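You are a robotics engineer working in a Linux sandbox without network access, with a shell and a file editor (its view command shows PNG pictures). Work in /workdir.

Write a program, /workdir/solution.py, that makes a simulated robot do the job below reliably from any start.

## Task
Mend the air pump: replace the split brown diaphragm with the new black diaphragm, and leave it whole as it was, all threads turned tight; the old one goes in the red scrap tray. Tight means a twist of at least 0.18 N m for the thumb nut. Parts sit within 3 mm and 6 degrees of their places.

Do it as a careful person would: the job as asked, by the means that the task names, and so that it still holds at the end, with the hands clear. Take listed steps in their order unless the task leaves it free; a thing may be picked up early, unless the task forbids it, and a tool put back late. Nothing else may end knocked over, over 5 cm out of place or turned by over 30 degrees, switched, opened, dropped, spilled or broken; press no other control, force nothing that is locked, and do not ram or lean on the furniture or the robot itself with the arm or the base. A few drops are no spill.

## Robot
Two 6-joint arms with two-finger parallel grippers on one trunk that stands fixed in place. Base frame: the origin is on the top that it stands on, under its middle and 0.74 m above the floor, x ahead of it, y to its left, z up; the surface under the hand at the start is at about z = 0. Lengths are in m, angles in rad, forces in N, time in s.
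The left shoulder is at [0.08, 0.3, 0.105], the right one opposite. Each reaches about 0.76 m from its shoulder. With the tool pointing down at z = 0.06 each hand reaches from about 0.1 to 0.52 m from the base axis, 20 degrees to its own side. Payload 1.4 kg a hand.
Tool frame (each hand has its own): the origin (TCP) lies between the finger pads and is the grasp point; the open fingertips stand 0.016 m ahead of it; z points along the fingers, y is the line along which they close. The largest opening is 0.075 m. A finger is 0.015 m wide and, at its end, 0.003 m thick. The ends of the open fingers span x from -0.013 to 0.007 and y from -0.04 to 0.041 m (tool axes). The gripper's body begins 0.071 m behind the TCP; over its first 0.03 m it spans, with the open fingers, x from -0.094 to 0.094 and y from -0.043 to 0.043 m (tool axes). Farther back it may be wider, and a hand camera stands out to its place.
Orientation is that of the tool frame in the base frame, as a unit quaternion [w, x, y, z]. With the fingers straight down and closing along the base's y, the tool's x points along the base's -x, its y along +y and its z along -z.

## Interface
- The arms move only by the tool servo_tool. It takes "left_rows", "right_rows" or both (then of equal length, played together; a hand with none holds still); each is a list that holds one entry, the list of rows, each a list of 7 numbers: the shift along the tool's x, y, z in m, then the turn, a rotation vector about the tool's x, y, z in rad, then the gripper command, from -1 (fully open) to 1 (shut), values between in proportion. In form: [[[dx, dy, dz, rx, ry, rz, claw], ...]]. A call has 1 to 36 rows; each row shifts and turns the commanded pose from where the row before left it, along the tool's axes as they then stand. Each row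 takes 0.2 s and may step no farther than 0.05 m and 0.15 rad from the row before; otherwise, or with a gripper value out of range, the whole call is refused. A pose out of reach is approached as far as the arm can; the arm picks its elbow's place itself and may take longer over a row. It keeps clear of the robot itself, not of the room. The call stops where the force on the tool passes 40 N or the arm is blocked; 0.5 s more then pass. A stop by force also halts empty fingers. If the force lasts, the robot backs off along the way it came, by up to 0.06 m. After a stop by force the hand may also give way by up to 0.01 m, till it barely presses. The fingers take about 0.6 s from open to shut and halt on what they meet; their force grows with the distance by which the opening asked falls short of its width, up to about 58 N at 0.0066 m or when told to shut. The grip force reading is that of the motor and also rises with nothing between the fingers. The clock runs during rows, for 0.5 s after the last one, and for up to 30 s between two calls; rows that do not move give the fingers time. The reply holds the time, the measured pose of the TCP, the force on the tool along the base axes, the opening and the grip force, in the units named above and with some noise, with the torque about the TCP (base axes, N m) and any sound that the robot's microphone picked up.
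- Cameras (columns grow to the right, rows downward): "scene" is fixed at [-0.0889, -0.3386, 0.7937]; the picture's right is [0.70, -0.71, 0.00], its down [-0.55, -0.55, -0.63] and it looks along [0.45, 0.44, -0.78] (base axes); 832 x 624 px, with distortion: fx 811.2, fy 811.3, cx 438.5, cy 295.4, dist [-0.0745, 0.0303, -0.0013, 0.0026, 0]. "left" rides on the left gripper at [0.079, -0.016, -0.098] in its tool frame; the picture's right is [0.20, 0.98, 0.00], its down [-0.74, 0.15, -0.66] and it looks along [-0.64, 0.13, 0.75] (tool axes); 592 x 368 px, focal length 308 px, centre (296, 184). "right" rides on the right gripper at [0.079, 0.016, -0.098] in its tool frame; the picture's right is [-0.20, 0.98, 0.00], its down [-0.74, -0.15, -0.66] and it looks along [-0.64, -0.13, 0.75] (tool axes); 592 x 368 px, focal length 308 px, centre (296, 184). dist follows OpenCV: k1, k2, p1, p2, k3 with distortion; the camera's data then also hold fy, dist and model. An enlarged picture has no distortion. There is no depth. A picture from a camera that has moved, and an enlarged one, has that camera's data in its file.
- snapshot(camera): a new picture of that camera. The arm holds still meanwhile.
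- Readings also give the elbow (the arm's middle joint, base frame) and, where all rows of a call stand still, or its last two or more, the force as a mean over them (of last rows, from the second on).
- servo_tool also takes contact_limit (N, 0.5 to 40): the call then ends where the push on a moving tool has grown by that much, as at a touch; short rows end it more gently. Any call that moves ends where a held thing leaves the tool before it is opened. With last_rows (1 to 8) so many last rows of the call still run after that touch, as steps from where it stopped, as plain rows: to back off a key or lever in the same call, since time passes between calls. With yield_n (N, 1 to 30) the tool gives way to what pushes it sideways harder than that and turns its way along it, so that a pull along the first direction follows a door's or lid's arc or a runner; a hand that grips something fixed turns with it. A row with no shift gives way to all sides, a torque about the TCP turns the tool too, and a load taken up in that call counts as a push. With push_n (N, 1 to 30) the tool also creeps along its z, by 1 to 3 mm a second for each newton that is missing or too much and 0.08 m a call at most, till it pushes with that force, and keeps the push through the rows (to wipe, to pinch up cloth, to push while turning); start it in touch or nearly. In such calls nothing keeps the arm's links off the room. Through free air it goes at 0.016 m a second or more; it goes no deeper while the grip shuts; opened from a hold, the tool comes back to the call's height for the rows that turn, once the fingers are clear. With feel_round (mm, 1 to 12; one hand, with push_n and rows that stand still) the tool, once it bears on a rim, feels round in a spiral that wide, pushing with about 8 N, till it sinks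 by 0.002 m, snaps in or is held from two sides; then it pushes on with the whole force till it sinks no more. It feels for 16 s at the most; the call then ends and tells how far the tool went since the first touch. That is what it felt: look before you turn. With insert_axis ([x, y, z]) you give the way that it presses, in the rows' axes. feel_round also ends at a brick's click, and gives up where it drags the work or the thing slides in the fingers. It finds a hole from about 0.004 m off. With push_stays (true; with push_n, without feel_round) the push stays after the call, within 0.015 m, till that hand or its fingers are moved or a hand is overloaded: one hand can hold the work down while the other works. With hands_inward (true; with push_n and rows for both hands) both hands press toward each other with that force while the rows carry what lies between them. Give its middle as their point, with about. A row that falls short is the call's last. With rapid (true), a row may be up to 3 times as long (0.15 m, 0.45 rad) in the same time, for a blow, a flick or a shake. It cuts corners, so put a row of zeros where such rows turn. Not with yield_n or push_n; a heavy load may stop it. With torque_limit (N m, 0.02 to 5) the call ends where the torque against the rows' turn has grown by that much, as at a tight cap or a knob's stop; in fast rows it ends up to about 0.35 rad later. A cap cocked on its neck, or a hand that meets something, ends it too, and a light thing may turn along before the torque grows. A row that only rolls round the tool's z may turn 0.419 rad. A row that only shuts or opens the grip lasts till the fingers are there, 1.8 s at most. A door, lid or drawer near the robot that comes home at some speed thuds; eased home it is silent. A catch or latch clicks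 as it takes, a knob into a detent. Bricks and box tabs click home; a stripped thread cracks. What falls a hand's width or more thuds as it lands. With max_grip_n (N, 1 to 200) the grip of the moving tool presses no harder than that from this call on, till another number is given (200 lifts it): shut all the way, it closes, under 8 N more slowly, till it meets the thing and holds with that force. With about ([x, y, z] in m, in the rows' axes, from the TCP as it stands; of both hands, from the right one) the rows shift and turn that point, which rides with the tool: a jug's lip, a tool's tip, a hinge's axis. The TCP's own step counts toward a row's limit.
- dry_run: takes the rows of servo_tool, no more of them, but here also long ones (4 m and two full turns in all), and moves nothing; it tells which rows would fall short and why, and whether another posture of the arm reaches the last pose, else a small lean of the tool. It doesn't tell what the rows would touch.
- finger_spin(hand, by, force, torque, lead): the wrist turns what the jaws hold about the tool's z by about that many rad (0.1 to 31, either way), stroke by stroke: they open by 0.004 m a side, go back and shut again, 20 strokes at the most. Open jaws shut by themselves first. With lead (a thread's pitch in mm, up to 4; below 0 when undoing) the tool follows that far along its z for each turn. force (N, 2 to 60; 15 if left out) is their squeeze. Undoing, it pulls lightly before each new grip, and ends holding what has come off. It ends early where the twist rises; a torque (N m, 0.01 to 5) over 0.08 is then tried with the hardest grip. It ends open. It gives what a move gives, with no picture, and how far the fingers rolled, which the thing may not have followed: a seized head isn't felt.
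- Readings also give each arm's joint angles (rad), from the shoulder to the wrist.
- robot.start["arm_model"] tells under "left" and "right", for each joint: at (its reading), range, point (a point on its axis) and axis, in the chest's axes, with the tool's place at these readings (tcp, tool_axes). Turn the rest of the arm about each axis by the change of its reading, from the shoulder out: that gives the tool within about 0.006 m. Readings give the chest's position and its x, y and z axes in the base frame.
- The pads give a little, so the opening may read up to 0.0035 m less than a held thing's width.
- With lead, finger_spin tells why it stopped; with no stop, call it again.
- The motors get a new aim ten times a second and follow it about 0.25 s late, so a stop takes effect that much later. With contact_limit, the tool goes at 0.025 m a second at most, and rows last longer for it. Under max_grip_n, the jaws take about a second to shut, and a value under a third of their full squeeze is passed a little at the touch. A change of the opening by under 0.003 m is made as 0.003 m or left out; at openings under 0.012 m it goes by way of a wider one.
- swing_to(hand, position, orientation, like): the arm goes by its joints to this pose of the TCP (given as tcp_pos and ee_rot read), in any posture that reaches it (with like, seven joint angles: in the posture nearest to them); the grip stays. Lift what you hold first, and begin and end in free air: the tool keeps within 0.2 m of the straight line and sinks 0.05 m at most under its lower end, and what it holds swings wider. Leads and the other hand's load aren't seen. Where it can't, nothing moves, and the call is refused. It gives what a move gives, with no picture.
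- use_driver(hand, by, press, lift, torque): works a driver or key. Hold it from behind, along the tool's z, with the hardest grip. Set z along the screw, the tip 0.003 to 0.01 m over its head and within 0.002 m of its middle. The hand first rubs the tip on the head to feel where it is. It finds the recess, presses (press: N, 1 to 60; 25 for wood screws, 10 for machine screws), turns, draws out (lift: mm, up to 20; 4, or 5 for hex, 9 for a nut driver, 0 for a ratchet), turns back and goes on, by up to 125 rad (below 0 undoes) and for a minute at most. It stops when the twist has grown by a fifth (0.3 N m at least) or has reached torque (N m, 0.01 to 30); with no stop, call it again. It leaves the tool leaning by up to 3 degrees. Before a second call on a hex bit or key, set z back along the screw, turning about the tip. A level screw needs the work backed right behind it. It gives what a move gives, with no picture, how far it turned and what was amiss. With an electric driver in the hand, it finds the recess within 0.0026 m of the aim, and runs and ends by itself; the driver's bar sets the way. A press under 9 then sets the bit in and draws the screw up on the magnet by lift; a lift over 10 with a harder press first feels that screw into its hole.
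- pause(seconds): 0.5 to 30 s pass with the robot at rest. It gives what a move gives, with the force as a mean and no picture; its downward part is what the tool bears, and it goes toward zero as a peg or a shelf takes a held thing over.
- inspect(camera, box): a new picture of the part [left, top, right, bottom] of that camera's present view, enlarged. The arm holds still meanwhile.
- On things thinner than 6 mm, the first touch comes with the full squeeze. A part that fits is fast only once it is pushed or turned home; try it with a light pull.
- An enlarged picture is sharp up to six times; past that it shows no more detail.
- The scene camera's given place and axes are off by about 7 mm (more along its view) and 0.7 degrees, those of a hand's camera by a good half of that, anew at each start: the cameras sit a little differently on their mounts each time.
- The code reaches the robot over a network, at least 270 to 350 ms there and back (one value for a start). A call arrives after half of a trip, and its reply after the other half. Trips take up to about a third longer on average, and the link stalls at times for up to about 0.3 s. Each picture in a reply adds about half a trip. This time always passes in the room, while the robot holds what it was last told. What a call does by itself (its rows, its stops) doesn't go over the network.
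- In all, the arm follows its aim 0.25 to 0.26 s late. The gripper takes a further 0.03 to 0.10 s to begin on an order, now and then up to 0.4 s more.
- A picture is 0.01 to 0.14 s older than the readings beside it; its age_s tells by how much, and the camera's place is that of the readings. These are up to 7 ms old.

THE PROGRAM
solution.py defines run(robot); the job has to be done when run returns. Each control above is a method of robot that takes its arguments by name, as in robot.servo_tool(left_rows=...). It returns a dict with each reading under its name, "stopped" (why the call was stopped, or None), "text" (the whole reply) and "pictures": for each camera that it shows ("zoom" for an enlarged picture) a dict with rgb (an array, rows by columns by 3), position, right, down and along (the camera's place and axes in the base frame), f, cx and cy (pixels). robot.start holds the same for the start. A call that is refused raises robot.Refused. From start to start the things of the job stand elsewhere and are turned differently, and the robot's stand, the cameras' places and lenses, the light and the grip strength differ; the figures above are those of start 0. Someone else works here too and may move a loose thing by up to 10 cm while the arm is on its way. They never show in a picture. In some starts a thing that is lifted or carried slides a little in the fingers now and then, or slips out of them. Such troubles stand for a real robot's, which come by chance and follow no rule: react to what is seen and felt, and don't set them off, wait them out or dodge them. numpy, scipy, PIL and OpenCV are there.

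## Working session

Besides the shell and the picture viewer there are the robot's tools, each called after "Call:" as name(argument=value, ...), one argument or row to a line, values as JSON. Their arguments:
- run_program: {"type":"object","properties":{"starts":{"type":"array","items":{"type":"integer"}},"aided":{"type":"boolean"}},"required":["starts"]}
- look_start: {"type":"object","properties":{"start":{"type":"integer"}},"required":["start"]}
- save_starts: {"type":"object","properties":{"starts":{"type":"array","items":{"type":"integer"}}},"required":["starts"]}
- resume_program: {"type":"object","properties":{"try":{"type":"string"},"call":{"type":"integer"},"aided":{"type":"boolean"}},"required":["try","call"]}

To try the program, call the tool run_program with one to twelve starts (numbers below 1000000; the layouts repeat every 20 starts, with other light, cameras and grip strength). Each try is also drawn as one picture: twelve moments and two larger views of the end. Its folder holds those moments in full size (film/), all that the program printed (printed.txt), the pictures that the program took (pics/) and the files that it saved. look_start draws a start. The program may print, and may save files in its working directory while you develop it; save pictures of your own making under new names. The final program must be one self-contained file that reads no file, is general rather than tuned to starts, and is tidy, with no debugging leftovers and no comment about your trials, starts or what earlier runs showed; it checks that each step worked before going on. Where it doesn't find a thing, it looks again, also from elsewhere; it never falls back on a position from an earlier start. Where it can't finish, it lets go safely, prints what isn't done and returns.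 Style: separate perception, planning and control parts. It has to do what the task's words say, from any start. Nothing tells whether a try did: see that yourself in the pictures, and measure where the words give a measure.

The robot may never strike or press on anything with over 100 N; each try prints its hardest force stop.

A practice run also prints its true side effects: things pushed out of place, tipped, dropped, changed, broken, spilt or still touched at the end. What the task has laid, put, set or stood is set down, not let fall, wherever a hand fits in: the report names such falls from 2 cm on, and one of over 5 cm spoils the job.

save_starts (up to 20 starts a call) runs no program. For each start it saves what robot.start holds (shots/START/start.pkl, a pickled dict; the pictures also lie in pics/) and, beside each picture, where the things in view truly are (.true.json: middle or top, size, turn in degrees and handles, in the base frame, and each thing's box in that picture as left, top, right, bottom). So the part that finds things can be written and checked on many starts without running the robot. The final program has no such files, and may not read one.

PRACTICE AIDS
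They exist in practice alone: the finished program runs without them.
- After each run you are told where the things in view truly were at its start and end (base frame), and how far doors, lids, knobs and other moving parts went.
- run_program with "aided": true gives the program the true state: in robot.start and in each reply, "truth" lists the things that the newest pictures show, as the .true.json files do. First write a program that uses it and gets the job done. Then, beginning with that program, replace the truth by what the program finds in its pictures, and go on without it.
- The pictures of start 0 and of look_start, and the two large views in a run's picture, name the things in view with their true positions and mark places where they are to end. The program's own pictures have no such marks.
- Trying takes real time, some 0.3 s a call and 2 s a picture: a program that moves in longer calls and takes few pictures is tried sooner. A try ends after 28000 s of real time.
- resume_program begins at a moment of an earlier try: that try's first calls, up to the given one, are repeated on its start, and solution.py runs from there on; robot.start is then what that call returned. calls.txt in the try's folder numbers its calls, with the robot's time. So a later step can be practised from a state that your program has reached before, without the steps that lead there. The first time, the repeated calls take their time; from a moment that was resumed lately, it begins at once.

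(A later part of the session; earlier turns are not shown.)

```bash
cd /workdir && cat src/22_board.py src/25_fingers.py src/30_parts.py src/40_kin.py src/42_clear.py
```

```text
# ======================================================================================
# Perception: the board
# ======================================================================================

BOARD_CORNERS = np.c_[np.array([(-1, -1), (1, -1), (1, 1), (-1, 1)]) * BOARD_HALF, np.full(4, BOARD_TOP)]
BOARD_RIM = [Wire(list(zip(BOARD_CORNERS, np.roll(BOARD_CORNERS, 1, 0))))]


def find_board(view):
    """The board's pose in a picture from afar, as the greyer rectangle on the table, and how well its rim shows."""
    cell, gap, best = 4 * MM, 2, (-np.inf, None)
    colour = cv2.GaussianBlur(view.rgb.astype(np.float32), (0, 0), 1.5) + 10
    greyness = np.log(colour[..., 2] / colour[..., 0])
    x, y = np.meshgrid(np.arange(-0.8, 0.8, cell), np.arange(-0.4, 0.4, cell), indexing="ij")
    half = np.round(BOARD_HALF / cell).astype(int)
    for yaw in np.arange(-115, -64, 1.5) * DEG:
        plane = flat(0.33, 0, BOARD_TOP, yaw)
        uv = view.project(apply(plane, np.dstack([x, y, 0 * x])))
        top, score = np.where(view.shows(uv), sample(greyness, uv), np.nan), 0
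        for axis, side in product((0, 1), (-1, 1)):
            rise = np.clip(np.nan_to_num(np.roll(top, side * gap, axis) - np.roll(top, -side * gap, axis)), -0.1, 0.3)
            line = np.ones((1, 2 * half[1]) if axis == 0 else (2 * half[0], 1))
            score += np.roll(cv2.filter2D(rise, -1, line, borderType=cv2.BORDER_CONSTANT), -side * half[axis], axis)
        peak = np.unravel_index(score.argmax(), score.shape)
        best = max(best, (score[peak], plane @ flat(x[peak], y[peak], -BOARD_TOP)), key=lambda result: result[0])
    spread = [10 * MM] * 3 + [0.012, 0.012, 0.03]
    fit = Fit([view], BOARD_RIM, best[1], spread, reaches=(8, 6, 4, 3, 2, 1.5, 1, 1))
    return fit.pose, fit.support


# ======================================================================================
# Perception: the hand's own fingers
# ======================================================================================

# A finger's outline in the tool's frame, with y counted outward from its pad.
FINGER = np.array([(-66, 3.2, -50), (-4.5, -0.5, 16), (5.2, 0, 16), (5.4, 2.8, 16), (6, 7.5, -12), (6, 24.4, -52),
                   (7, 25, -65), (6, 0, -65), (-80, 3, -65), (-80, 25, -65)]) * MM
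FINGER_FACES = [(8, 1, 2, 7), (2, 3, 4, 5, 6, 7), (6, 7, 8, 9)]
FINGER_EDGES = [(0, 1), (2, 3), (3, 4), (4, 5)]
FINGERTIP = 16 * MM


def fingers(gap):
    return [(FINGER + [0, gap / 2, 0]) * [1, side, 1] for side in (-1, 1)]


def finger_mask(view, tool, gap, margin):
    """The pixels that the gripper covers."""
    mask = np.zeros(view.rgb.shape[:2], np.uint8)
    faces = [finger[list(face)] for finger in fingers(gap) for face in FINGER_FACES]
    faces.append(np.array([(12, -60, -66), (12, 60, -66), (-60, 60, -75), (-60, -60, -75)]) * MM)
    for face in faces:
        cv2.fillPoly(mask, [np.round(view.project(apply(tool, face))).astype(np.int32)], 1)
    return cv2.dilate(mask, cv2.getStructuringElement(cv2.MORPH_ELLIPSE, (2 * margin + 1,) * 2))


def fit_mount(views, given):
    """The camera's true pose in the tool's frame, from the empty fingers' outlines, and how well they fit."""
    def shapes(view):
        return [Wire([finger[list(edge)] for finger in fingers(view.gap) for edge in FINGER_EDGES])]

    views = [copy(view) for view in views]
    for view in views:
        view.pose, view.covered = given, np.zeros_like(view.covered)
    starts = [flat(x * MM, y * MM, z * MM) for x in (-5, 0, 5) for y in (-4, 0, 4) for z in (-6, 0, 6)]
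    spread = [5 * MM] * 3 + [0.006] * 3
    start = max((Fit(views[:1], shapes, np.eye(4), spread, start=start, reaches=(5, 3, 2, 1)) for start in starts),
                key=lambda fit: fit.support).pose
    fit = Fit(views, shapes, np.eye(4), spread, start=start)
    return inv(fit.pose) @ given, fit.support


# ======================================================================================
# Perception: the parts, in millimetres, each with its origin under its middle
# ======================================================================================

STUDS = [Cylinder(x, 3, 22, 66) for x in (-66, 66)] + [Cylinder(x, 2, 67) for x in (-66, 66)]
CHASSIS = [Box((-77.5, -27.7, 0), (77.5, 27.7, 21)), Cylinder(-44, 6, 22, 38), Cylinder(-44, 2.7, 38, 48),
           Box((22, -19, 22), (52, 19, 30))] + STUDS
BOSS = [Cylinder(-12, 10.5, 22, 29.5), Cylinder(-12, 9.1, 31)]
DIAPHRAGM = [Cylinder(0, 13.9, 0, 12), Cylinder(0, 2.5, 12, 25), Cylinder(0, 1.5, 26)]
LEVER = [Box((-50, -9, 0), (30, 9, 8)), Box((30, -9, 0), (50, 9, 9)), Cylinder(-41, 3.3, 8), Cylinder(-9, 3.3, 8)]
COVER = [Box((-77.7, -27.9, 0), (77.7, 27.9, 35.6)), Cylinder(-66, 3.7, 36), Cylinder(66, 3.7, 36)]
NUT = [Cylinder(0, 7.5, 0, 5), Cylinder(0, 12.4, 5, 16), Cylinder(0, 3.1, 16)]

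# ======================================================================================
# Planning: the arm's kinematics and how far its true pose lies from its readings
# ======================================================================================

class Kinematics:
    """A yaw joint, three parallel pitch joints, and a wrist whose last two axes meet."""
    MARGINS = np.array([0.05, 0.05, 0.10, 0.10, 0.10, 0.06])
    STIFFNESS = np.array([80.0, 80, 80, 10, 10, 10])

    def __init__(self, model, chest):
        self.used = [i for i, axis in enumerate(model["axis"]) if any(axis)]
        self.at = np.array(model["at"])[self.used]
        self.axes = np.array([unit(model["axis"][i]) for i in self.used]) @ chest[:3, :3].T
        self.points = apply(chest, np.array(model["point"])[self.used])
        self.low, self.high = np.array(model["range"])[self.used].T
        u, _, vt = np.linalg.svd(np.array(model["tool_axes"]).T)
        self.tool = chest @ frame(u @ vt, model["tcp"])
        a, p = self.axes, self.points
        self.wrist = p[5] + a[5] * ((p[4] - p[5]) @ a[5])
        self.wrist_in_tool = apply(inv(self.tool), self.wrist)
        self.base = p[0]

    def chain(self, q):
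        """Joint axes, points on them and the tool's pose."""
        T, axes, points = np.eye(4), [], []
        for axis, point, angle in zip(self.axes, self.points, q - self.at):
            axes.append(T[:3, :3] @ axis)
            points.append(apply(T, point))
            T = T @ about(point, axis * angle)
        return np.array(axes), np.array(points), T @ self.tool

    def forward(self, q):
        return self.chain(q)[2]

    def inverse(self, T):
        """Joint angles with the elbow up, and the least room that a joint has left (below 0: out of reach)."""
        a, p = self.axes, self.points
        normal, d = a[1], np.zeros(6)
        d[0] = angle_about(a[0], self.wrist - p[0], apply(T, self.wrist_in_tool) - p[0])
        T = about(p[0], -a[0] * d[0]) @ T
        turn = T[:3, :3] @ self.tool[:3, :3].T
        roll_axis = turn @ a[5]
        d[4] = ((np.arcsin(np.clip(roll_axis @ normal, -1, 1)) - np.arcsin(a[5] @ normal))
                * np.sign(np.cross(a[4], a[5]) @ normal))
        pitch = angle_about(normal, rot(a[4] * d[4]) @ a[5], roll_axis)
        d[5] = rotvec(rot(-a[4] * d[4]) @ rot(-normal * pitch) @ turn) @ a[5]
        reach = apply(T, self.wrist_in_tool) + rot(normal * pitch) @ (p[3] - self.wrist) - p[1]
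        upper, fore = p[2] - p[1], p[3] - p[2]
        cosine = (reach @ reach - upper @ upper - fore @ fore) / (2 * norm(upper) * norm(fore))
        bent = angle_about(normal, upper, fore)
        d[2] = np.sign(bent) * np.arccos(np.clip(cosine, -1, 1)) - bent
        d[1] = angle_about(normal, upper + rot(normal * d[2]) @ fore, reach)
        d[3] = pitch - d[1] - d[2]
        q = self.at + d
        q[5] = wrap(q[5])
        room = (np.minimum(q - self.low, self.high - q) - self.MARGINS).min()
        return q, min(room, 3 * (0.97 - cosine))

    def loaded(self, T, force, torque, point):
        """The aim at which the soft joints, with the tool held at T, exert a force at a point and a torque."""
        q = self.inverse(T)[0]
        axes, points, _ = self.chain(q)
        return self.forward(q + (np.cross(axes, apply(T, point) - points) @ force + axes @ torque) / self.STIFFNESS)


class PoseError:
    """Learns, from looks at the grid, the twist between the tool's read pose and its true one.

    A Kalman filter over joint offsets, joint sag and small offsets at the base and at the tool;
    what the last look leaves unexplained is applied near the pose where it was taken.
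    """
    MEAN = np.r_[0, -0.007, 0.01, 0.015, 0, 0, -0.02, -0.035, -0.05, np.zeros(12)]
    SPREAD = np.r_[[0.025] * 6, [0.02] * 3, [0.007] * 2, 0.003, [0.007] * 2, 0.02, [0.001] * 3, [0.006] * 3]
    SCATTER = np.r_[[0.6 * MM] * 3, [0.003] * 3]

    def __init__(self, kinematics):
        self.kinematics = kinematics
        self.state, self.covariance = self.MEAN.copy(), np.diag(self.SPREAD ** 2)
        self.last = None

    def terms(self, read):
        axes, points, _ = self.kinematics.chain(self.kinematics.inverse(read)[0])
        tcp, R, zero = read[:3, 3], read[:3, :3], np.zeros((3, 3))
        joints = np.r_[np.cross(axes, tcp - points).T, axes.T]
        levers = np.cross(axes, apply(read, [-0.044, 0, -0.1]) - points)[:, 2]
        base = np.block([[np.eye(3), np.cross(np.eye(3), tcp - [0.3, 0, 0]).T], [zero, np.eye(3)]])
        return np.c_[joints, (joints * levers)[:, 1:4], base, np.block([[R, zero], [zero, R]])]

    def twist(self, read):
        twist = self.terms(read) @ self.state
        if self.last is not None:
            apart = difference(self.last[0], read)
            twist += self.last[1] * np.exp(-(norm(apart[:3]) / 0.12) ** 2 - (norm(apart[3:]) / 0.9) ** 2)
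        return twist

    def true(self, read):
        return nudged(read, self.twist(read))

    def read(self, true):
        read = true
        for _ in range(2):
            read = nudged(true, -self.twist(read))
        return read

    def doubt(self, read):
        A = self.terms(read)
        return A @ self.covariance @ A.T + np.diag(self.SCATTER ** 2)

    def learn(self, read, true, covariance):
        A, twist = self.terms(read), difference(read, true)
        gain = self.covariance @ A.T @ inv(self.doubt(read) + covariance)
        self.state = self.state + gain @ (twist - A @ self.state)
        self.covariance = self.covariance - gain @ A @ self.covariance
        self.last = read, twist - A @ self.state



# ======================================================================================
# Planning: keeping clear
# ======================================================================================

class Hull(Wire):
    """The solid between two rectangles (x0, x1, y0, y1, z), in millimetres."""

    def __init__(self, *rectangles):
        near, far = (np.array([(x0, y0, z), (x1, y0, z), (x1, y1, z), (x0, y1, z)]) * MM
                     for x0, x1, y0, y1, z in rectangles)
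        super().__init__([*zip(near, far), *zip(near, np.roll(near, 1, 0)), *zip(far, np.roll(far, 1, 0))])
        planes = np.unique(ConvexHull(np.r_[near, far]).equations.round(9), axis=0)
        self.normals, self.offsets = planes[:, :3], -planes[:, 3]


class Solid:
    """Convex shapes with points on their edges, and the margin that each point is to keep."""

    def __init__(self, shapes, margin=lambda points: np.zeros(len(points))):
        self.shapes = [shape for shape in shapes if shape.normals is not None]
        self.points = np.vstack([points for shape in self.shapes for points, _ in shape.edges(np.ones(3), 6 * MM)])
        self.margin = margin
        self.margins = margin(self.points)
        self.radius = norm(self.points, axis=1).max()

    def distances(self, points):
        return np.min([(points @ shape.normals.T - shape.offsets).max(1) for shape in self.shapes], axis=0)


@cache
def gripper(gap_mm, side):
    """The hand as a solid; its margin grows away from the fingertips."""
    shapes, half, camera = [], gap_mm / 2, -16 if side == "left" else 16
    for sign in (-1, 1):
        tip, knee, root = ((back, front, sign * half, sign * (half + thickness), z) for back, front, thickness, z in
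                           ((-4.5, 5.5, 3, 16), (-29, 6, 7.5, -12), (-88, 7, 26, -71)))
        shapes += [Hull(tip, knee), Hull(knee, root)]
    width = max(43, half + 26)
    shapes += [Box((-94, -width, -101), (8, width, -71)), Box((8, camera - 15, -118), (96, camera + 15, -84)),
               Box((-82, -38, -215), (-6, 38, -101))]
    return Solid(shapes, lambda points: 0.07 * norm(points - UP * FINGERTIP, axis=1))


def clearance(a, pose_a, b, pose_b):
    """The room between two solids beyond their margins."""
    if norm(pose_a[:3, 3] - pose_b[:3, 3]) > a.radius + b.radius + 0.03:
        return 0.03
    in_b, in_a = apply(inv(pose_b) @ pose_a, a.points), apply(inv(pose_a) @ pose_b, b.points)
    return min((b.distances(in_b) - np.maximum(a.margins, b.margin(in_b))).min(),
               (a.distances(in_a) - np.maximum(b.margins, a.margin(in_a))).min())


def headroom(solid, pose, obstacles):
    """The least room between a solid and the board or any obstacle, given as (solid, pose)."""
    board = (apply(pose, solid.points)[:, 2] - BOARD_TOP - solid.margins).min()
    return min([board] + [clearance(solid, pose, *obstacle) for obstacle in obstacles])
```

```bash
cd /workdir && cat src/50_hand.py dev/80_dev.py build.sh pr.sh
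```

```text
# ======================================================================================
# Control: one hand
# ======================================================================================

OPEN = 75 * MM
ROW_SHIFT, ROW_TURN = 0.045, 0.14


def between(A, B, shift=ROW_SHIFT, turn=ROW_TURN):
    """Poses on the straight way from A to B, without A."""
    twist = difference(A, B)
    count = max(1, int(np.ceil(max(norm(twist[:3]) / shift, norm(twist[3:]) / turn))))
    return [nudged(A, twist * (k + 1) / count) for k in range(count)]


class Hand:
    """Moves one hand by true poses, and looks with its camera."""

    def __init__(self, robot, side):
        self.robot, self.side, self.reply = robot, side, robot.start
        chest = frame(np.array(robot.start["chest axes"]).T, robot.start["chest position"])
        self.kinematics = Kinematics(robot.start["arm_model"][side], chest)
        self.error = PoseError(self.kinematics)
        self.aim = None
        self.claw = 1 - 2 * self.gap / OPEN if self.gap < 0.95 * OPEN else -1.0
        self.given_mount, self.looks = inv(self.read) @ View(robot.start["pictures"][side]).given, 1
        self.mount = self.given_mount.copy()

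    def reading(self, name):
        return np.array(self.reply[f"{self.side}_{name}"])

    @property
    def read(self):
        w, x, y, z = self.reading("ee_rot")
        return frame(Rotation.from_quat([x, y, z, w]).as_matrix(), self.reading("tcp_pos"))

    @property
    def pose(self):
        return self.error.true(self.read)

    @property
    def gap(self):
        return float(self.reading("finger_gap"))

    @property
    def force(self):
        return self.reading("ft_force")

    def joints(self, pose):
        return self.kinematics.inverse(self.error.read(pose))[0]

    def room(self, pose):
        return self.kinematics.inverse(self.error.read(pose))[1]

    def picture(self):
        view = View(self.robot.snapshot(camera=self.side)["pictures"][self.side])
        view.gap = self.gap
        self.looks += 1
        scatter = difference(self.given_mount, inv(self.read) @ view.given)
        self.given_mount = nudged(self.given_mount, np.clip(scatter, -0.002, 0.002) / min(self.looks, 20))
        return view

    def look(self, board, learn=True):
        """A picture whose pose is taken from the grid where that shows."""
        view = self.picture()
        read = view.given @ inv(self.given_mount)
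        tool = self.error.true(read)
        view.pose = tool @ self.mount
        view.covered = finger_mask(view, tool, view.gap, 3)
        lever = np.eye(6)
        lever[:3, 3:] = np.cross(np.eye(3), view.eye - tool[:3, 3]).T
        doubt = lever @ (self.error.doubt(read) + np.diag([1.5 * MM] * 3 + [0.008] * 3) ** 2) @ lever.T
        covariance = register(view, board, doubt, inv(self.mount)[:3, 3])
        if covariance is not None and learn:
            self.error.learn(read, view.pose @ inv(self.mount), inv(lever) @ covariance @ inv(lever).T)
        view.tool = view.pose @ inv(self.mount)
        return view

    def close_up(self, view, points):
        """An enlarged picture of what lies round these points, posed like the view just taken."""
        uv = view.project(points)
        half = np.clip((np.ptp(uv, axis=0) / view.size).max() / 2, 0.12, 0.5) * view.size
        middle = np.clip((uv.min(0) + uv.max(0)) / 2, half, view.size - half)
        box = [int(value) for value in np.r_[middle - half, middle + half]]
        zoom = View(self.robot.inspect(camera=self.side, box=box)["pictures"]["zoom"])
        zoom.pose = view.pose @ inv(view.given) @ zoom.given
        zoom.tool = zoom.pose @ inv(self.mount)
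        zoom.covered = finger_mask(zoom, zoom.tool, view.gap, int(2 * zoom.f / view.f))
        return zoom

    def send(self, rows, **options):
        """Plays rows; returns why they were stopped, if they were."""
        for first in range(0, len(rows), 36):
            part = [[float(value) for value in row] for row in rows[first:first + 36]]
            self.reply = self.robot.servo_tool(**{f"{self.side}_rows": [part]}, **options)
            if self.reply["stopped"]:
                return self.reply["stopped"]
        return None

    def rows(self, reads, start=None):
        """Rows through poses as they read."""
        rows, here = [], self.read if start is None else start
        for read in reads:
            for pose in between(here, read):
                step = inv(here) @ pose
                rows.append([*step[:3, 3], *rotvec(step[:3, :3]), self.claw])
                here = pose
        return rows

    def follow(self, poses, **options):
        return self.send(self.rows([self.error.read(pose) for pose in poses]), **options)

    def move(self, target, tolerance=None, step=0.02, **options):
        """Goes straight to a pose, and with a tolerance corrects what is left."""
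        stopped = self.follow(between(self.pose, target, step, 0.12), **options)
        for _ in range(3 if tolerance else 0):
            off = difference(self.pose, target)
            if stopped or max(norm(off[:3]), 0.05 * norm(off[3:])) < tolerance:
                break
            stopped = self.follow([target], **options)
        return stopped

    def travel(self, target, **options):
        """Goes to a pose with the wrist turning the way its joints allow."""
        start, goal = self.read, self.error.read(target)
        roll = self.kinematics.inverse(goal)[0] - self.kinematics.inverse(start)[0]
        turn = (roll * self.kinematics.axes[:, 2])[[0, 5]].sum()
        swing = turn + wrap(yaw_of(goal) - yaw_of(start) - turn)
        rest = rotvec(start[:3, :3].T @ rot([0, 0, -swing]) @ goal[:3, :3])
        count = int(max(norm(goal[:3, 3] - start[:3, 3]) / 0.035, (abs(swing) + norm(rest)) / 0.13)) + 1
        reads = [frame(rot([0, 0, swing * u]) @ start[:3, :3] @ rot(rest * u), start[:3, 3] * (1 - u) + goal[:3, 3] * u)
                 for u in np.arange(1, count + 1) / count]
        return self.send(self.rows(reads), **options)

    def exert(self, force=ZERO, torque=ZERO, point=ZERO, at=None, **options):
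        """Loads the joints so that the tool, held where it is or at a read pose, exerts this force and torque."""
        aim = self.kinematics.loaded(self.read if at is None else at, force, torque, point)
        start, self.aim = self.read if self.aim is None else self.aim, aim
        return self.send(self.rows(between(start, aim, 4 * MM, 0.03), start) + self.still(2), **options)

    def relax(self):
        self.exert()
        self.aim = None

    def still(self, count=1):
        return [[0, 0, 0, 0, 0, 0, self.claw]] * count

    def open(self, gap):
        self.claw = 1 - 2 * min(gap, OPEN) / OPEN
        self.send(self.still())

    def shut(self, force):
        self.claw = 1.0
        self.send(self.still(), max_grip_n=force)


# ---------------------------------------------------------------- dev only
import pickle, time
np.set_printoptions(precision=2, suppress=True, linewidth=200)
MOUNT4={"left":[.0784,-.0133,-.0931],"right":[.0808,.0189,-.0904]}
LOG=[]
def truth(r,name): return [t for t in r.get('truth',[]) if name in t['name']]
def tell(robot,names=('pump c','nut','diaph','arm','lever'),box=[330,220,520,360]):
    r=robot.inspect(camera='scene',box=box)
    for t in r.get('truth',[]):
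        if any(n in t['name'] for n in names) or names==():
            print('    ',t['name'],t.get('centre'),t.get('yaw'),t.get('tilt'),t.get('size'),t.get('foot_top_z'),{k:v for k,v in t.items() if k not in('name','centre','yaw','tilt','size','box','foot_top_z')})
    return r
def extra(r): return [l for l in r['text'].split('\n') if not l.startswith(('left_','right_','time','chest','left joints','right joints'))]
def ypr(T): return np.round(Rotation.from_matrix(T[:3,:3]@np.diag([-1.,1,-1])).as_euler('ZYX',degrees=True),1)
def show(h,tag=''):
    print(tag,h.reply['time'],np.round(h.pose[:3,3]*1e3,1),ypr(h.pose),'F',h.force,'M',h.reading('wrist_torque'),'gap',round(h.gap*1e3,1),h.reading('gripper_force'),h.reply['stopped'],extra(h.reply))
def dlook(h,B,tag='',learn=True):
    before=h.pose; v=h.look(B,learn)
    print('  look',tag,v.registered,np.round(v.tool[:3,3]*1e3,1),ypr(v.tool),'innov',difference(before,v.tool)*[1e3,1e3,1e3,57,57,57])
    keep(tag,h,v); return v
def keep(tag,h,v):
    LOG.append(dict(tag=tag,side=h.side,reply={k:x for k,x in h.reply.items() if k not in('pictures','arm_model')},rgb=v.rgb,f=v.f,centre=v.centre,given=v.given,pose=v.pose,registered=v.registered,mount=h.mount))
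    pickle.dump(LOG,open('log.pkl','wb'))
def dzoom(h,v,box,tag=''):
    z=View(h.robot.inspect(camera=h.side,box=[int(b) for b in box])['pictures']['zoom']); z.pose=v.pose@inv(v.given)@z.given; keep(tag+'z',h,z); return z
def hand4(robot,side):
    h=Hand(robot,side); h.mount[:3,3]=MOUNT4[side]; return h
B4=flat(0.309,0.085,0,-93*DEG); P4=flat(0.2806,0.0322,0.009,-105.2*DEG)
class Counting:
    def __init__(s,robot,n=0): s.__dict__.update(robot=robot,n=n,start=robot.start,Refused=robot.Refused)
    def __getattr__(s,k):
        f=getattr(s.robot,k)
        def g(*a,**kw):
            s.n+=1; return f(*a,**kw)
        return g
def save_hands(name,robot,*hands,**more):
    d={h.side:dict(state=h.error.state,cov=h.error.covariance,last=h.error.last,mount=h.mount,given=h.given_mount,claw=h.claw,looks=h.looks,reply={k:x for k,x in h.reply.items() if k!='pictures'}) for h in hands}
    d['more']=more; d['start']={k:x for k,x in robot.start.items() if k!='pictures'}; d['n']=robot.n
    pickle.dump(d,open(f'{name}.ck','wb')); print('CHECKPOINT',name,robot.n)
def load_hands(path,robot):
    d=pickle.load(open(path,'rb')); robot=Counting(robot,d['n']); robot.start=d['start']; out=[]
    for side in('left','right'):
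        if side in d:
            e=d[side]; h=Hand.__new__(Hand); h.robot,h.side,h.reply=robot,side,e['reply']
            h.kinematics=Kinematics(d['start']['arm_model'][side],frame(np.array(d['start']["chest axes"]).T,d['start']["chest position"]))
            h.error=PoseError(h.kinematics); h.error.state,h.error.covariance,h.error.last=e['state'],e['cov'],e['last']
            h.mount,h.given_mount,h.claw,h.aim,h.looks=e['mount'],e['given'],e['claw'],None,e.get('looks',1); out.append(h)
    return robot,out,d['more']
def azimuth(h,p): return np.arctan2(*(np.asarray(p)-h.kinematics.base)[1::-1])
def jmove(h,T,**o):
    k=h.kinematics; q0=k.inverse(h.read)[0]; q1=h.joints(T); n=int(np.abs(q1-q0).max()/.08)+2
    return h.send(h.rows([k.forward(q0+(q1-q0)*u) for u in np.arange(1,n+1)/n]),**o)
def zoomat(h,v,p,tag,w=148):
    k=np.clip(v.project(p),[w,w*.62],[592-w,368-w*.62]); return dzoom(h,v,[k[0]-w,k[1]-w*.62,k[0]+w,k[1]+w*.62],tag)
def pad(): print('.'+' '*2500+'.')
def chk(h,T,tol=.008):
    d=difference(h.pose,T)
    if norm(d[:3])>tol: show(h,'NOT THERE'); pad(); raise Trouble(str(d))
def go(h,T,**o): h.move(T,**o); chk(h,T)
def trav(h,T): h.travel(T); chk(h,T,.012)
SC=np.array([1e3,1e3,1e3,57.3,57.3,57.3])
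def corners(T,half,z0,z1): return apply(T,np.array([(x*half[0],y*half[1],z) for x in(-1,1) for y in(-1,1) for z in(z0,z1)])*MM)
def best_fit(views,shapes,guess,spread,others=(),shifts=((0,0,0),)):
    start=max((Fit(views[:1],shapes,guess,spread,others,start=guess@flat(*np.array(d)*MM),reaches=(4,2,1.5,1)) for d in shifts),key=lambda f:f.support).pose
    return Fit(views,shapes,guess,spread,others,start=start,reaches=(4,3,2,1.5,1,1))
def insert(h,B,P,pump,shapes,grasp,seat,entry,hover,half,top,tag,spin=0):
    """seat: part pose in pump frame; entry: height of first contact above seat"""
    def at(dz): return raised(P@seat,dz)@inv(grasp)
    G=at(entry+hover); go(h,raised(G,.003)); go(h,G,tolerance=.001)
    for k,dz in enumerate((hover,.006,.002)):
        if k: h.move(at(entry+dz),step=.003)
        v=dlook(h,B,f'{tag}{k}'); held=v.tool@grasp; vs=[v]
        if k==0: z=h.close_up(v,np.r_[corners(held,half,0,top),corners(raised(P@seat,entry),(8,8),-8,0)]); keep(tag+'z',h,z); vs.append(z)
        f=best_fit(vs,shapes,held,[2*MM,.7*MM,4*MM,.01,.1,spin] if k==0 else [.3*MM,.2*MM,.5*MM,.003,.01,spin/5],shifts=[(0,0,0),(0,0,-4),(-2,0,-2),(2,0,-2)] if k==0 else [(0,0,0)])
        print('   held',difference(np.eye(4),inv(held)@f.pose)*SC,round(f.support,2),f.sigma*SC); grasp=inv(v.tool)@f.pose
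        p=Fit(vs,pump,P,[1.5*MM,1.5*MM,0,0,0,.01],[(shapes,f.pose)]); print('   pump',difference(np.eye(4),inv(P)@p.pose)*SC,round(p.support,2),p.count,p.sigma*SC)
        if k==0: P=p.pose
        print('   OFF',difference(np.eye(4),inv(P@seat)@f.pose)*SC)
    for i in range(3):
        off=difference(h.pose,at(entry+.001))
        if i and norm(off[:2])<.0005: break
        h.move(at(entry+.001)); print('   pre',difference(np.eye(4),inv(P@seat)@h.pose@grasp)*SC)
    for dz in(-.002,-.004):
        h.move(at(entry+dz),step=.001); print('   in',difference(np.eye(4),inv(P@seat)@h.pose@grasp)*SC,h.force,extra(h.reply))
    return P,grasp
#!/bin/bash
# ./build.sh            -> final solution.py from src/
# ./build.sh dev/x.py.. -> src + dev extras
cd /workdir
if [ $# -eq 0 ]; then cat src/*.py > solution.py; else cat src/*.py dev/80_dev.py "$@" > solution.py; fi
python3 -c "import ast;ast.parse(open('solution.py').read())" && wc -l solution.py
#!/bin/bash
# pr.sh [run-prefix] : print cleaned output of the (latest) run
d=$(ls -d /workdir/runs/${1}* | tail -1); echo $d
cut -c1-${W:-230} $d/printed.txt | grep -v '^\.' | sed 's/\[0.156, 0.056, 0.067\]//; s/\[0.028, 0.028, 0.026\]//; s/{}//; s/None \[\]//; s/   */ /g'
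```

```bash
cd /workdir && cat dev/e17.py dev/e18.py dev/e19.py dev/e10.py dev/e11.py dev/e7.py; cat off.py t26.py t27.py; cat t15.py
```

```text
def shifts(L,steps):
    R=L.read[:3,:3]; return L.send([[*(R.T@s),0,0,0,L.claw] for s in steps])
def arc(L,centre,a,n,dz):
    P=L.pose; reads=[L.read]+[L.error.read(raised(about(centre,UP*a*u)@P,dz*u)) for u in np.linspace(0,1,n+1)[1:]]
    return [[*(inv(a)@b)[:3,3],*rotvec((inv(a)@b)[:3,:3]),L.claw] for a,b in zip(reads,reads[1:])]
def run(robot):
    robot,(L,R),more=load_hands('/workdir/runs/026_start4/nutheld.ck',robot); B=B4; P=more['P']; grasp=more['grasp']
    seat=flat(.066,0,.064,-yaw_of(P)); pump=CHASSIS[:1]+STUDS+[Box((-77.7,-27.9,22),(77.7,27.9,57.6))]
    def at(dz): return raised(P@seat,dz)@inv(grasp)
    go(L,at(.016),tolerance=.001); v=dlook(L,B,'hover'); held=v.tool@grasp
    z=L.close_up(v,np.r_[corners(held,(15,15),0,16),corners(P@seat,(8,8),-8,0)]); keep('hz',L,z)
    f=Fit([v,z],NUT,held,[2*MM,.7*MM,2*MM,.01,.05,0]); grasp=inv(v.tool)@f.pose; p=Fit([v,z],pump,P,[1.5*MM,1.5*MM,0,0,0,.01],[(NUT,f.pose)]); P=p.pose
    def off(v): return ((v.tool@grasp)[:3,3]-(P@seat)[:3,3])
    for i in range(8):
        e=-off(v); up=max(e[2]+.007,0)
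        shifts(L,[(e*[1,1,0]+UP*up)/2]*2+[UP*(e[2]-up-(.002 if i==0 else 0))/8]*8); v=L.look(B); print('peck',off(v)*1e3,L.force)
        if off(v)[2]<.001: break
    else: return pad()
    stud=apply(P,[.066,0,0]); hd=azimuth(L,stud)+95*DEG; S=95*DEG
    for k in range(15):
        L.send(arc(L,stud,-2*S,12,-.0006),torque_limit=.15,rapid=True); show(L,f'turned {k}'); r=tell(robot,('chassis','nut'))
        if L.reply['stopped'] or L.gap<.02: break
        L.open(.040); L.send(arc(L,stud,2*S,9,0),rapid=True)
        G=pointing_down([*stud[:2],.073+.0195-(k+1)*.00053],hd); L.move(G); L.shut(30); save_hands(f'k{k}',robot,L,R,P=P)
    save_hands('snug',robot,L,R,P=P)
    pad()
def run(robot):
    robot,(L,R),more=load_hands('/workdir/runs/029_start4/k10.ck',robot); B=B4; P=more['P']; stud=apply(P,[.066,0,0]); hd=azimuth(L,stud)+95*DEG
    def state():
        r=robot.inspect(camera='scene',box=[330,220,520,360]); n,c=truth(r,'nut')[0],truth(r,'chassis')[0]
        print('   M',L.reading('wrist_torque')[2],'tool',ypr(L.pose)[0],np.round(L.pose[:3,3]*1e3,1),'rel',(n['yaw']-c['yaw'])%360,c['yaw'],L.gap,extra(L.reply))
    def turn(steps,press):
        L.shut(58); at=L.read; L.exert(-press*UP,at=at); state(); a=0
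        for s in steps:
            a+=s; aim=L.kinematics.loaded(about(at[:3,3],-UP*a*DEG)@at,-press*UP,ZERO,ZERO); L.send(L.rows([aim],L.aim)+L.still(2)); L.aim=aim; state()
        L.relax(); L.open(.04); L.move(pointing_down([*stud[:2],.0865],hd-30*DEG),tolerance=.001); print('regrip')
    turn([15,15,15,10,5,5,5,5,5,5,5,5,4,4],8)
    for i in range(4): turn([3,3,3,3,3,3],12)
    turn([-2]*6+[-4]*10,12)
    pad()
def rowsto(h,T,n=12):
    k=h.kinematics; q0=k.inverse(h.read)[0]; q1=k.inverse(T)[0]; P=[h.read]+[k.forward(q0+(q1-q0)*u) for u in np.arange(1,n+1)/n]
    return [[float(x) for x in [*(inv(a)@b)[:3,3],*rotvec((inv(a)@b)[:3,:3]),h.claw]] for a,b in zip(P,P[1:])]
def run(robot):
    L,R=Hand(robot,'left'),Hand(robot,'right')
    for d in(.3,.2,.15,.1):
        a=pointing_down([.28,d/2,.1],-40*DEG); b=pointing_down([.28,-d/2,.1],40*DEG); t=time.time()
        r=robot.dry_run(left_rows=[rowsto(L,a)],right_rows=[rowsto(R,b)]); print(d,time.time()-t,{k:v for k,v in r.items() if k not in('truth','pictures')})
    r=robot.dry_run(left_rows=[rowsto(L,pointing_down([.38,-.2,.1],-50*DEG,50*DEG))]); print(r['text'])
    for h,s in((L,1),(R,-1)):
        T=pointing_down([.06+.2*np.cos(1.3),s*(.3+.2*np.sin(1.3)),.17],s*1.3,.45); print(h.room(T),h.joints(T)); jmove(h,T); show(h)
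    v=robot.snapshot(camera='scene')
    pad()
K=np.array([80,80,80,10,10,10.])
def jac(h):
    q=h.kinematics.inverse(h.read)[0]; axes,points,T=h.kinematics.chain(q)
    return q,np.r_[np.cross(axes,T[:3,3]-points).T,axes.T]
class Spring:
    def __init__(s,h,point=np.zeros(3)):
        s.h=h; s.q,s.J=jac(h); s.cmd=h.kinematics.forward(s.q); s.arm=h.read[:3,:3]@point; h.send(s.h.still(3)); s.t0=s.tau(); s.q0=jac(h)[0]
    def tau(s): return -jac(s.h)[1].T@np.r_[s.h.force,s.h.reading('wrist_torque')]
    def set(s,F,M=(0,0,0),tag=''):
        h=s.h; dq=s.J.T@np.r_[F,np.cross(s.arm,F)+M]/K; new=h.kinematics.forward(s.q+dq)
        h.send(h.rows(between(s.cmd,new,.004,.03),start=s.cmd)+h.still(4)); s.cmd=new; show(h,f'{tag}{np.round(F)}')
        e=dq-(jac(h)[0]-s.q0); print('      dq',np.round(e*1e3),'tau',s.tau()-s.t0,'K',np.round((s.tau()-s.t0)/e))
def run(robot):
    robot,(L,R),_=load_hands('/workdir/runs/017_start4/both.ck',robot); B=B4
    R.reply=L.reply
    R.move(raised(R.pose,-.012),step=.001,contact_limit=2); show(R,'touch')
    S=Spring(R,np.array([0,0,.016]))
    for f in(4,8,12,16,12): S.set(np.array([0,0,-f]),tag='R')
    dlook(R,B,'r4',learn=False); tell(robot,('chassis','split'))
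    L.shut(40); show(L,'shut'); S2=Spring(L)
    for f in(-4,-8,-12,0): S2.set(np.array([0,0,f]),tag='L')
    for f in range(2,16):
        S2.set(np.array([0,0,f]),tag='L'); tell(robot,('chassis','split'))
        if 'pop' in L.reply['text'] or L.pose[2,3]>.056: break
    S.set(np.zeros(3),tag='R')
    save_hands('popped',robot,L,R)
    pad()
def run(robot):
    robot,(L,R),_=load_hands('/workdir/runs/021_start4/new.ck',robot); B=B4; FL=np.diag([-1.,1,-1])
    P=flat(.2808,.0328,.009,-105.45*DEG)
    seat=flat(-.012,0,.022,7.5*DEG)
    P,grasp=insert(L,B,P,CHASSIS+BOSS,DIAPHRAGM,frame(FL,[0,0,.019]),seat,.009,.014,(16,16),26,'dia'); tip=grasp[:3,3]
    tell(robot,('chassis','new'))
    if (L.pose@grasp)[2,3]>.0392: return pad()
    for f in(3,5,7,9,12,15,18,21,25):
        L.exert(-f*UP,point=tip); show(L,f'F{f}')
        if extra(L.reply): tell(robot,('chassis','new'))
    tell(robot,('chassis','new'))
    L.relax(); show(L,'relaxed'); v=dlook(L,B,'seated'); L.open(.045); go(L,raised(L.pose,.05)); v=dlook(L,B,'new on'); zoomat(L,v,(P@seat)[:3,3],'new on',100); tell(robot,('chassis','new'))
    Lv=flat(.269,.197,.009,-89*DEG); L.open(.034)
    G=pointing_down(apply(Lv,[.03,0,.10]),-90*DEG); G=pointing_down(apply(Lv,[0,0,.10]),-90*DEG); trav(L,G); v=dlook(L,B,'lever'); z=L.close_up(v,corners(Lv,(55,14),0,10)); keep('leverz',L,z)
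    f=Fit([v,z],LEVER,Lv,[2*MM,2*MM,0,0,0,.03]); Lv=f.pose; print('lever',Lv[:3,3]*1e3,yaw_of(Lv)/DEG,f.support)
    G=pointing_down(apply(Lv,[.015,0,.0175]),yaw_of(Lv)); go(L,raised(G,.02)); v=dlook(L,B,'lever mid'); go(L,G,tolerance=.001); L.shut(20); show(L,'shut'); v=dlook(L,B,'lever gripped')
    grasp=inv(v.tool)@Lv; go(L,raised(G,.09)); v=dlook(L,B,'lever held')
    trav(L,pointing_down(apply(P,[.012,0,.10]),yaw_of(P)))
    save_hands('lever',robot,L,R,P=P,grasp=grasp)
    seat=flat(-.003,0,.038); pump=CHASSIS+[Cylinder(-12,13.9,22,34),Cylinder(-12,2.5,34,47)]
    P,grasp=insert(L,B,P,pump,LEVER,grasp,seat,.011,.012,(52,12),10,'lev',.03)
    tell(robot,('chassis','new','arm'))
    if (L.pose@grasp)[2,3]>.0565: return pad()
    L.move(raised(P@seat,-.001)@inv(grasp),step=.002); show(L,'lever down'); v=dlook(L,B,'lever down'); L.open(.034); go(L,raised(L.pose,.05)); v=dlook(L,B,'lever on'); tell(robot,('chassis','new','arm'))
    save_hands('leveron',robot,L,R,P=P)
    pad()
def azimuth(h,p): return np.arctan2(*(p-h.kinematics.base)[1::-1])
def holdpose(h,P,x,y,a,lean,roll):
    p=apply(P,np.array([x,y,22])*MM)
    R=pointing_down([0,0,0],azimuth(h,p)+a*DEG,lean*DEG)[:3,:3]@rot([0,0,roll*DEG])
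    tips=np.array([(x_,y_,16) for x_ in(-4.5,5.5) for y_ in(-3,3)])*MM@R.T
    return frame(R,p-np.r_[tips.mean(0)[:2],tips[:,2].min()])
def jmove(h,T,**o):
    k=h.kinematics; q0=k.inverse(h.read)[0]; q1=h.joints(T); n=int(np.abs(q1-q0).max()/.08)+2
    reads=[k.forward(q0+(q1-q0)*u) for u in np.arange(1,n+1)/n]
    print('  jmove zmin',min(apply(r,gripper(0,h.side).points)[:,2].min() for r in reads))
    return h.send(h.rows(reads),**o)
def run(robot):
    robot,(L,),_=load_hands('/workdir/runs/013_start4/old.ck',robot); B=B4; L.mount[:3,3]=MOUNT4['left']
    L.error=PoseError(L.kinematics); v=dlook(L,B,'pre')
    P=flat(.281,.032,.009,-105.6*DEG); c=apply(P,[-.012,0,.042])
    G=pointing_down(c,azimuth(L,c)-50*DEG)
    L.travel(pointing_down([.30,.27,.13],-30*DEG)); v=dlook(L,B,'pre')
    R=hand4(robot,'right'); R.travel(pointing_down([.30,-.13,.125],45*DEG)); dlook(R,B,'r0')
    R.claw=1.; H=holdpose(R,P,-34,-18,-60,55,-70); print('hold',H[:3,3],R.joints(H),R.room(H))
    jmove(R,raised(H,.07)); show(R,'above'); dlook(R,B,'r1'); tell(robot,('chassis',),box=[250,150,650,450])
    R.move(raised(H,.015)); dlook(R,B,'r2'); R.move(raised(H,.006),tolerance=.001); dlook(R,B,'r3'); show(R,'near')
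    save_hands('held',robot,L,R); L.travel(raised(G,.07)); show(L,'above');v=dlook(L,B,'pre'); L.move(G,tolerance=.001); v=dlook(L,B,'old low'); L.move(G,tolerance=.001); show(L,'at'); tell(robot,('chassis',),box=[250,150,650,450])
    save_hands('both',robot,L,R)
    if norm(difference(L.pose,G)[:3])>.004: return print('.'+' '*2500+'.')
    down=R.pose[:3,:3].T@-UP
    R.send(R.still(15),push_n=25,insert_axis=list(down),push_stays=True); show(R,'press'); dlook(R,B,'r4',learn=False); tell(robot,('chassis','split'))
    v=dlook(L,B,'old low'); L.shut(40); show(L,'shut'); 
    save_hands('grip',robot,L,R)
    for i in range(10):
        L.send([[0,0,-.001,0,0,0,1]]*3); show(L,'up'); R.reply=L.reply; print('   R',R.force,np.round(R.pose[:3,3]*1e3,1)); tell(robot,('chassis','split'))
    print('.'+' '*2500+'.')
import glob,pickle,json,sys,time
exec(''.join(open(f).read() for f in sorted(glob.glob('/workdir/src/*.py')))+open('/workdir/dev/80_dev.py').read())
def loadlog(run): return pickle.load(open(glob.glob(f'/workdir/runs/{run}*/log.pkl')[0],'rb'))
def mkview(e):
    T=e['given']; v=View(dict(f=e['f'],cx=e['centre'][0]+.5,cy=e['centre'][1]+.5,rgb=e['rgb'],right=T[:3,0],down=T[:3,1],along=T[:3,2],position=T[:3,3])); v.pose=e['pose'].copy(); v.registered=e['registered']; v.tool=v.pose@inv(e['mount']); return v
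def canvas(v,sc=2): return cv2.resize(v.rgb[:,:,::-1],None,fx=sc,fy=sc,interpolation=cv2.INTER_CUBIC)
def dots(im,uv,col,sc=2,r=10):
    for u in uv:
        if np.abs(u).max()<5000: cv2.circle(im,tuple(int(x) for x in((u+.5)*sc-.5)*16),r,col,-1,cv2.LINE_AA,4)
def drawgrid(im,v,B,sc=2):
    P=[[x,y,.009] for x in np.arange(-.28,.281,.04) for y in np.arange(-.145,.145,.004)]+[[x,y,.009] for y in np.arange(-.115,.13,.04) for x in np.arange(-.3,.3,.004)]
    dots(im,v.project(apply(B,P)),(255,0,255),sc,9)
def tile(ims,cols,out):
    h=max(i.shape[0] for i in ims); w=max(i.shape[1] for i in ims); M=np.zeros(((len(ims)+cols-1)//cols*h,cols*w,3),np.uint8)
    for k,i in enumerate(ims): M[k//cols*h:k//cols*h+i.shape[0],k%cols*w:k%cols*w+i.shape[1]]=i
    cv2.imwrite(out,M)
def drawfit(im,v,shapes,T,sc=2,others=()):
    P,uv,n=outline(v,shapes,T,others); d,q=nearest_edges(v,uv,n,1.); ok=(np.abs(d)<1.2)&(q>.3)
    dots(im,uv[ok],(0,255,0),sc); dots(im,uv[~ok],(0,0,255),sc); return im
def paramfit(x0,sig,build,reaches=(4,3,2,1.5,1,1,1)):
    """build(x)-> list of (view,shapes,T,others); fits params by edge distance"""
    x=np.array(x0,float); sig=np.array(sig,float)
    for reach in reaches:
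        H=np.diag(sig**-2.); g=-(x-x0)/sig**2; base=build(x); pert=[build(x+np.eye(len(x))[k]*sig[k]*1e-4) for k in range(len(x))]
        for j,(v,sh,T,oth) in enumerate(base):
            eye=apply(inv(T),v.eye); step=max(3*norm(eye)/v.f,.0004)*1.0137
            def pts(v,sh,T):
                eye=apply(inv(T),v.eye); e=[e for s in sh for e in s.edges(eye,step)]; return [np.vstack(c) for c in zip(*e)]
            P,D=pts(v,sh,T); keep=visible(v,apply(T,P),oth)&~hidden(P,eye,sh); P,D=P[keep],D[keep]
            uv=v.project(apply(T,P)); a=v.project(apply(T,P+1e-4*D))-uv; a/=norm(a,axis=1,keepdims=True)+1e-12; n=a[:,::-1]*[-1,1]
            d,q=nearest_edges(v,uv,n,reach); J=np.zeros((len(P),len(x)))
            for k in range(len(x)):
                v2,s2,T2,_=pert[k][j]; P2=pts(v2,s2,T2)[0]
                if len(P2)==len(keep): J[:,k]=((v2.project(apply(T2,P2[keep]))-uv)*n).sum(1)/(sig[k]*1e-4)
            J[np.abs(J*sig).max(1)>3000]=0
            w=J.T*q/(1+(d/reach)**2)**2/4; H+=w@J; g+=w@d
        x=x+np.linalg.solve(H,g)
    return x,np.sqrt(np.diag(inv(H)))
def reposed(v,T): w=copy(v); w.pose=T; return w
__name__='x'
exec(open('t15.py').read())
ims=[]
for s in range(20):
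    d=things(s); st=pickle.load(open(f'shots/{s}/start.pkl','rb')); v=View(st['pictures']['scene'])
    b=d['grey project board']; B=flat(*b['centre'][:2],0,b['yaw']*DEG); t=time.time()
    T,sup=find_board(v); dt=time.time()-t
    F=flat(*T[:2,3],0,yaw_of(T)); v.pose=F@inv(T)@v.pose; before=v.pose.copy()
    cov=register(v,F,np.diag([6*MM]*3+[.008]*3)**2,inv(v.pose)@F[:,3]@np.eye(4)[:,:3])
    print(s,difference(B,T)*SC,round(sup,2),round(dt,2),cov is not None, difference(F,before@inv(v.pose)@F)*SC)
    im=drawfit(canvas(v,1),v,BOARD_RIM,F,1); ims.append(cv2.resize(im,None,fx=.45,fy=.45,interpolation=cv2.INTER_AREA))
tile(ims,5,'v/all.png')
__name__='x'
exec(open('t15.py').read())
def scene(s):
    d=things(s); st=pickle.load(open(f'shots/{s}/start.pkl','rb')); v=View(st['pictures']['scene'])
    b=d['grey project board']; B=flat(*b['centre'][:2],0,b['yaw']*DEG)
    T,sup=find_board(v); v.pose=B@inv(T)@v.pose
    register(v,B,np.diag([6*MM]*3+[.008]*3)**2,(inv(v.pose)@B[:,3])[:3]); return v,B,d
def feats(v,B):
    c=np.log(cv2.GaussianBlur(v.rgb.astype(np.float32),(0,0),.7)+6); f=np.dstack([c.mean(2),c[...,0]-c[...,1],c[...,2]-c[...,1]])
    P=apply(B,[[x,y,.009] for x in np.arange(-.29,.3,.01) for y in np.arange(-.14,.145,.01)]); uv=v.project(P); g=sample(f,uv[v.shows(uv)])
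    ref=np.median(g,0); g=g[norm(g[:,1:]-ref[1:],axis=1)<.08]; ref=np.r_[np.percentile(g[:,0],60),np.median(g[:,1:],0)]
    return f-ref.astype(np.float32),ref
if 1:
  data={}
  def add(k,f,v,T,P):
    uv=v.project(apply(T,np.array(P)*MM)); data.setdefault(k,[]).append(sample(f,uv[v.shows(uv)]))
  ring=lambda r,z:[(r*np.cos(a),r*np.sin(a),z) for a in np.arange(0,6.28,.6)]
  for s in range(20):
    if s in(1,5,6,7,12,18,19): continue
    v,B,d=scene(s); f,ref=feats(v,B); print(s,np.exp(ref[0]),ref[1:])
    c=d['air pump chassis']; P=flat(*c['centre'][:2],.009,c['yaw']*DEG); side=-1 if apply(inv(P),v.eye)[1]<0 else 1
    add('cover top',f,v,P,[(x,y,58) for x in range(-40,41,20) for y in(-15,15)])
    if abs(apply(inv(P),v.eye)[1])>.25:
        add('cover side',f,v,P,[(x,28*side,40) for x in range(-60,61,20)]); add('chassis side',f,v,P,[(x,28*side,10) for x in range(-60,61,20)])
    add('nut',f,v,P@flat(.066),ring(8,74)); add('nut',f,v,P@flat(-.066),ring(8,74))
    n=d['new black diaphragm']
    if n['tilt']==0: add('new',f,v,flat(*n['centre'][:2],.009),ring(8,12))
    add('tray',f,v,flat(*d['red scrap tray']['centre'][:2],.009),ring(15,4))
    add('wood',f,v,B,[(x,-190,0) for x in range(-100,101,20)])
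    add('board',f,v,B,[(x,120,9) for x in range(-280,200,20)])
  for run,i0 in(('012',0),('013',0),('023',0)):
    for e in loadlog(run):
      if e['tag'].endswith('z') or not e['registered']: continue
      v=mkview(e); v.covered=finger_mask(v,v.tool,e['reply']['left_finger_gap'],3); f,ref=feats(v,B4); P=flat(.281,.032,.009,-105.5*DEG); t=e['tag']
      if t.startswith('open'): add('chassis top',f,v,P,[(x,y,22) for x in (-50,-30,5) for y in(-22,22)]); add('magnet',f,v,P,[(x,y,44) for x in (32,42) for y in(-4,4)]); add('bar',f,v,P,[(x,0,48) for x in (5,15,-28)])
      if t.startswith('old'): add('old',f,v,P@flat(-.012),ring(8,34))
      if t.startswith('new on'): add('new hand',f,v,P@flat(-.012),ring(8,34))
  for k,x in data.items():
    x=np.vstack(x); print(f'{k:13s}',len(x),np.percentile(x.astype(float),[5,50,95],axis=0).T.round(2).tolist())
exec(open('off.py').read())
np.set_printoptions(precision=2,suppress=True,linewidth=200)
class Fake:
    def __init__(s,start): s.start=start
    def snapshot(s,camera): return {'pictures':{camera:s.start['pictures'][camera]}}
def things(s):
    d={}
    for c in('left','right','scene'):
        for t in json.load(open(f'shots/{s}/pics/000_{c}.true.json'))['things']: d[t['name']]=t
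    return d
INNER=[Cylinder(-66,3,22,67),Cylinder(66,3,22,67),Cylinder(-44,6,22,38),Cylinder(-44,3,38,49),Box((22,-19,22),(52,19,30)),Box((27,-10,30),(47,10,34))]
OLD=[Cylinder(-12,14,22,36),Cylinder(-12,2.6,36,48)]
inner=Solid(INNER); full=Solid(INNER+OLD+[Box((-78,-28,0),(78,28,18))])
def azimuth(h,p): return np.arctan2(*(p-h.kinematics.base)[1::-1])
def holds(h,P):
    out=[]; g=gripper(0,h.side)
    for x,y,z in[(12,0,22),(12,-17,22),(12,17,22),(-34,-18,22),(-34,18,22),(37,0,34),(-48,-18,22),(-48,18,22),(60,-17,22),(60,17,22)]:
        c=np.array([28*x+22*12,28*y])/12; res=12*norm(np.maximum(np.abs(c)-[78,28],0))*MM; p=apply(P,np.array([x,y,z])*MM)
        for a,lean,roll in product(range(-60,61,20),(25,40,55,68),(-100,-70,-35,0,35,70,100)):
            R=pointing_down([0,0,0],azimuth(h,p)+a*DEG,lean*DEG)[:3,:3]@rot([0,0,roll*DEG])
            tips=np.array([(x_,y_,16) for x_ in(-4.5,5.5) for y_ in(-3,3)])*MM@R.T
            T=frame(R,p-np.r_[tips.mean(0)[:2],tips[:,2].min()])
            if apply(T,g.points)[:,2].min()<.018 or h.room(T)<0.05 or h.room(raised(T,.05))<0: continue
            c=headroom(g,T,[(full,P)])
            if c>.002: out.append((res,c,(x,y,a,lean,roll),T))
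    return out
def pulls(h,P):
    out=[]; p=apply(P,[-.012,0,.042]); g=gripper(38,h.side)
    for a,lean in product(range(-110,111,20),(-8,0,8,16,24)):
        T=pointing_down(p,azimuth(h,p)+a*DEG,lean*DEG)
        if h.room(T)<0 or h.room(raised(T,.055))<0: continue
        c=headroom(g,T,[(inner,P)])
        if c>.002: out.append((c,(a,lean),T))
    return out
if __name__=='__main__':
  for s in (0,1,4,5,7,9,12,13,16,17,19):
    f=Fake(pickle.load(open(f'shots/{s}/start.pkl','rb'))); H={k:Hand(f,k) for k in('left','right')}; c=things(s)['air pump chassis']; P=flat(*c['centre'][:2],.009,c['yaw']*DEG)
    for a,b in(('left','right'),('right','left')):
        t=time.time(); pu=pulls(H[a],P)
        if not pu: continue
        ho=holds(H[b],P); best={}
        for res,c,k,T in ho:
            if k[:2] in best and best[k[:2]][0]>12: continue
            for c2,k2,T2 in pu:
                d=clearance(gripper(0,b),T,gripper(38,a),T2)
                if d*1e3>best.get(k[:2],[0])[0]: best[k[:2]]=(round(d*1e3,1),k[2:],k2,round(res,2))
        print(s,a,len(pu),len(ho),round(time.time()-t),{k:v for k,v in best.items() if v[0]>3})
```

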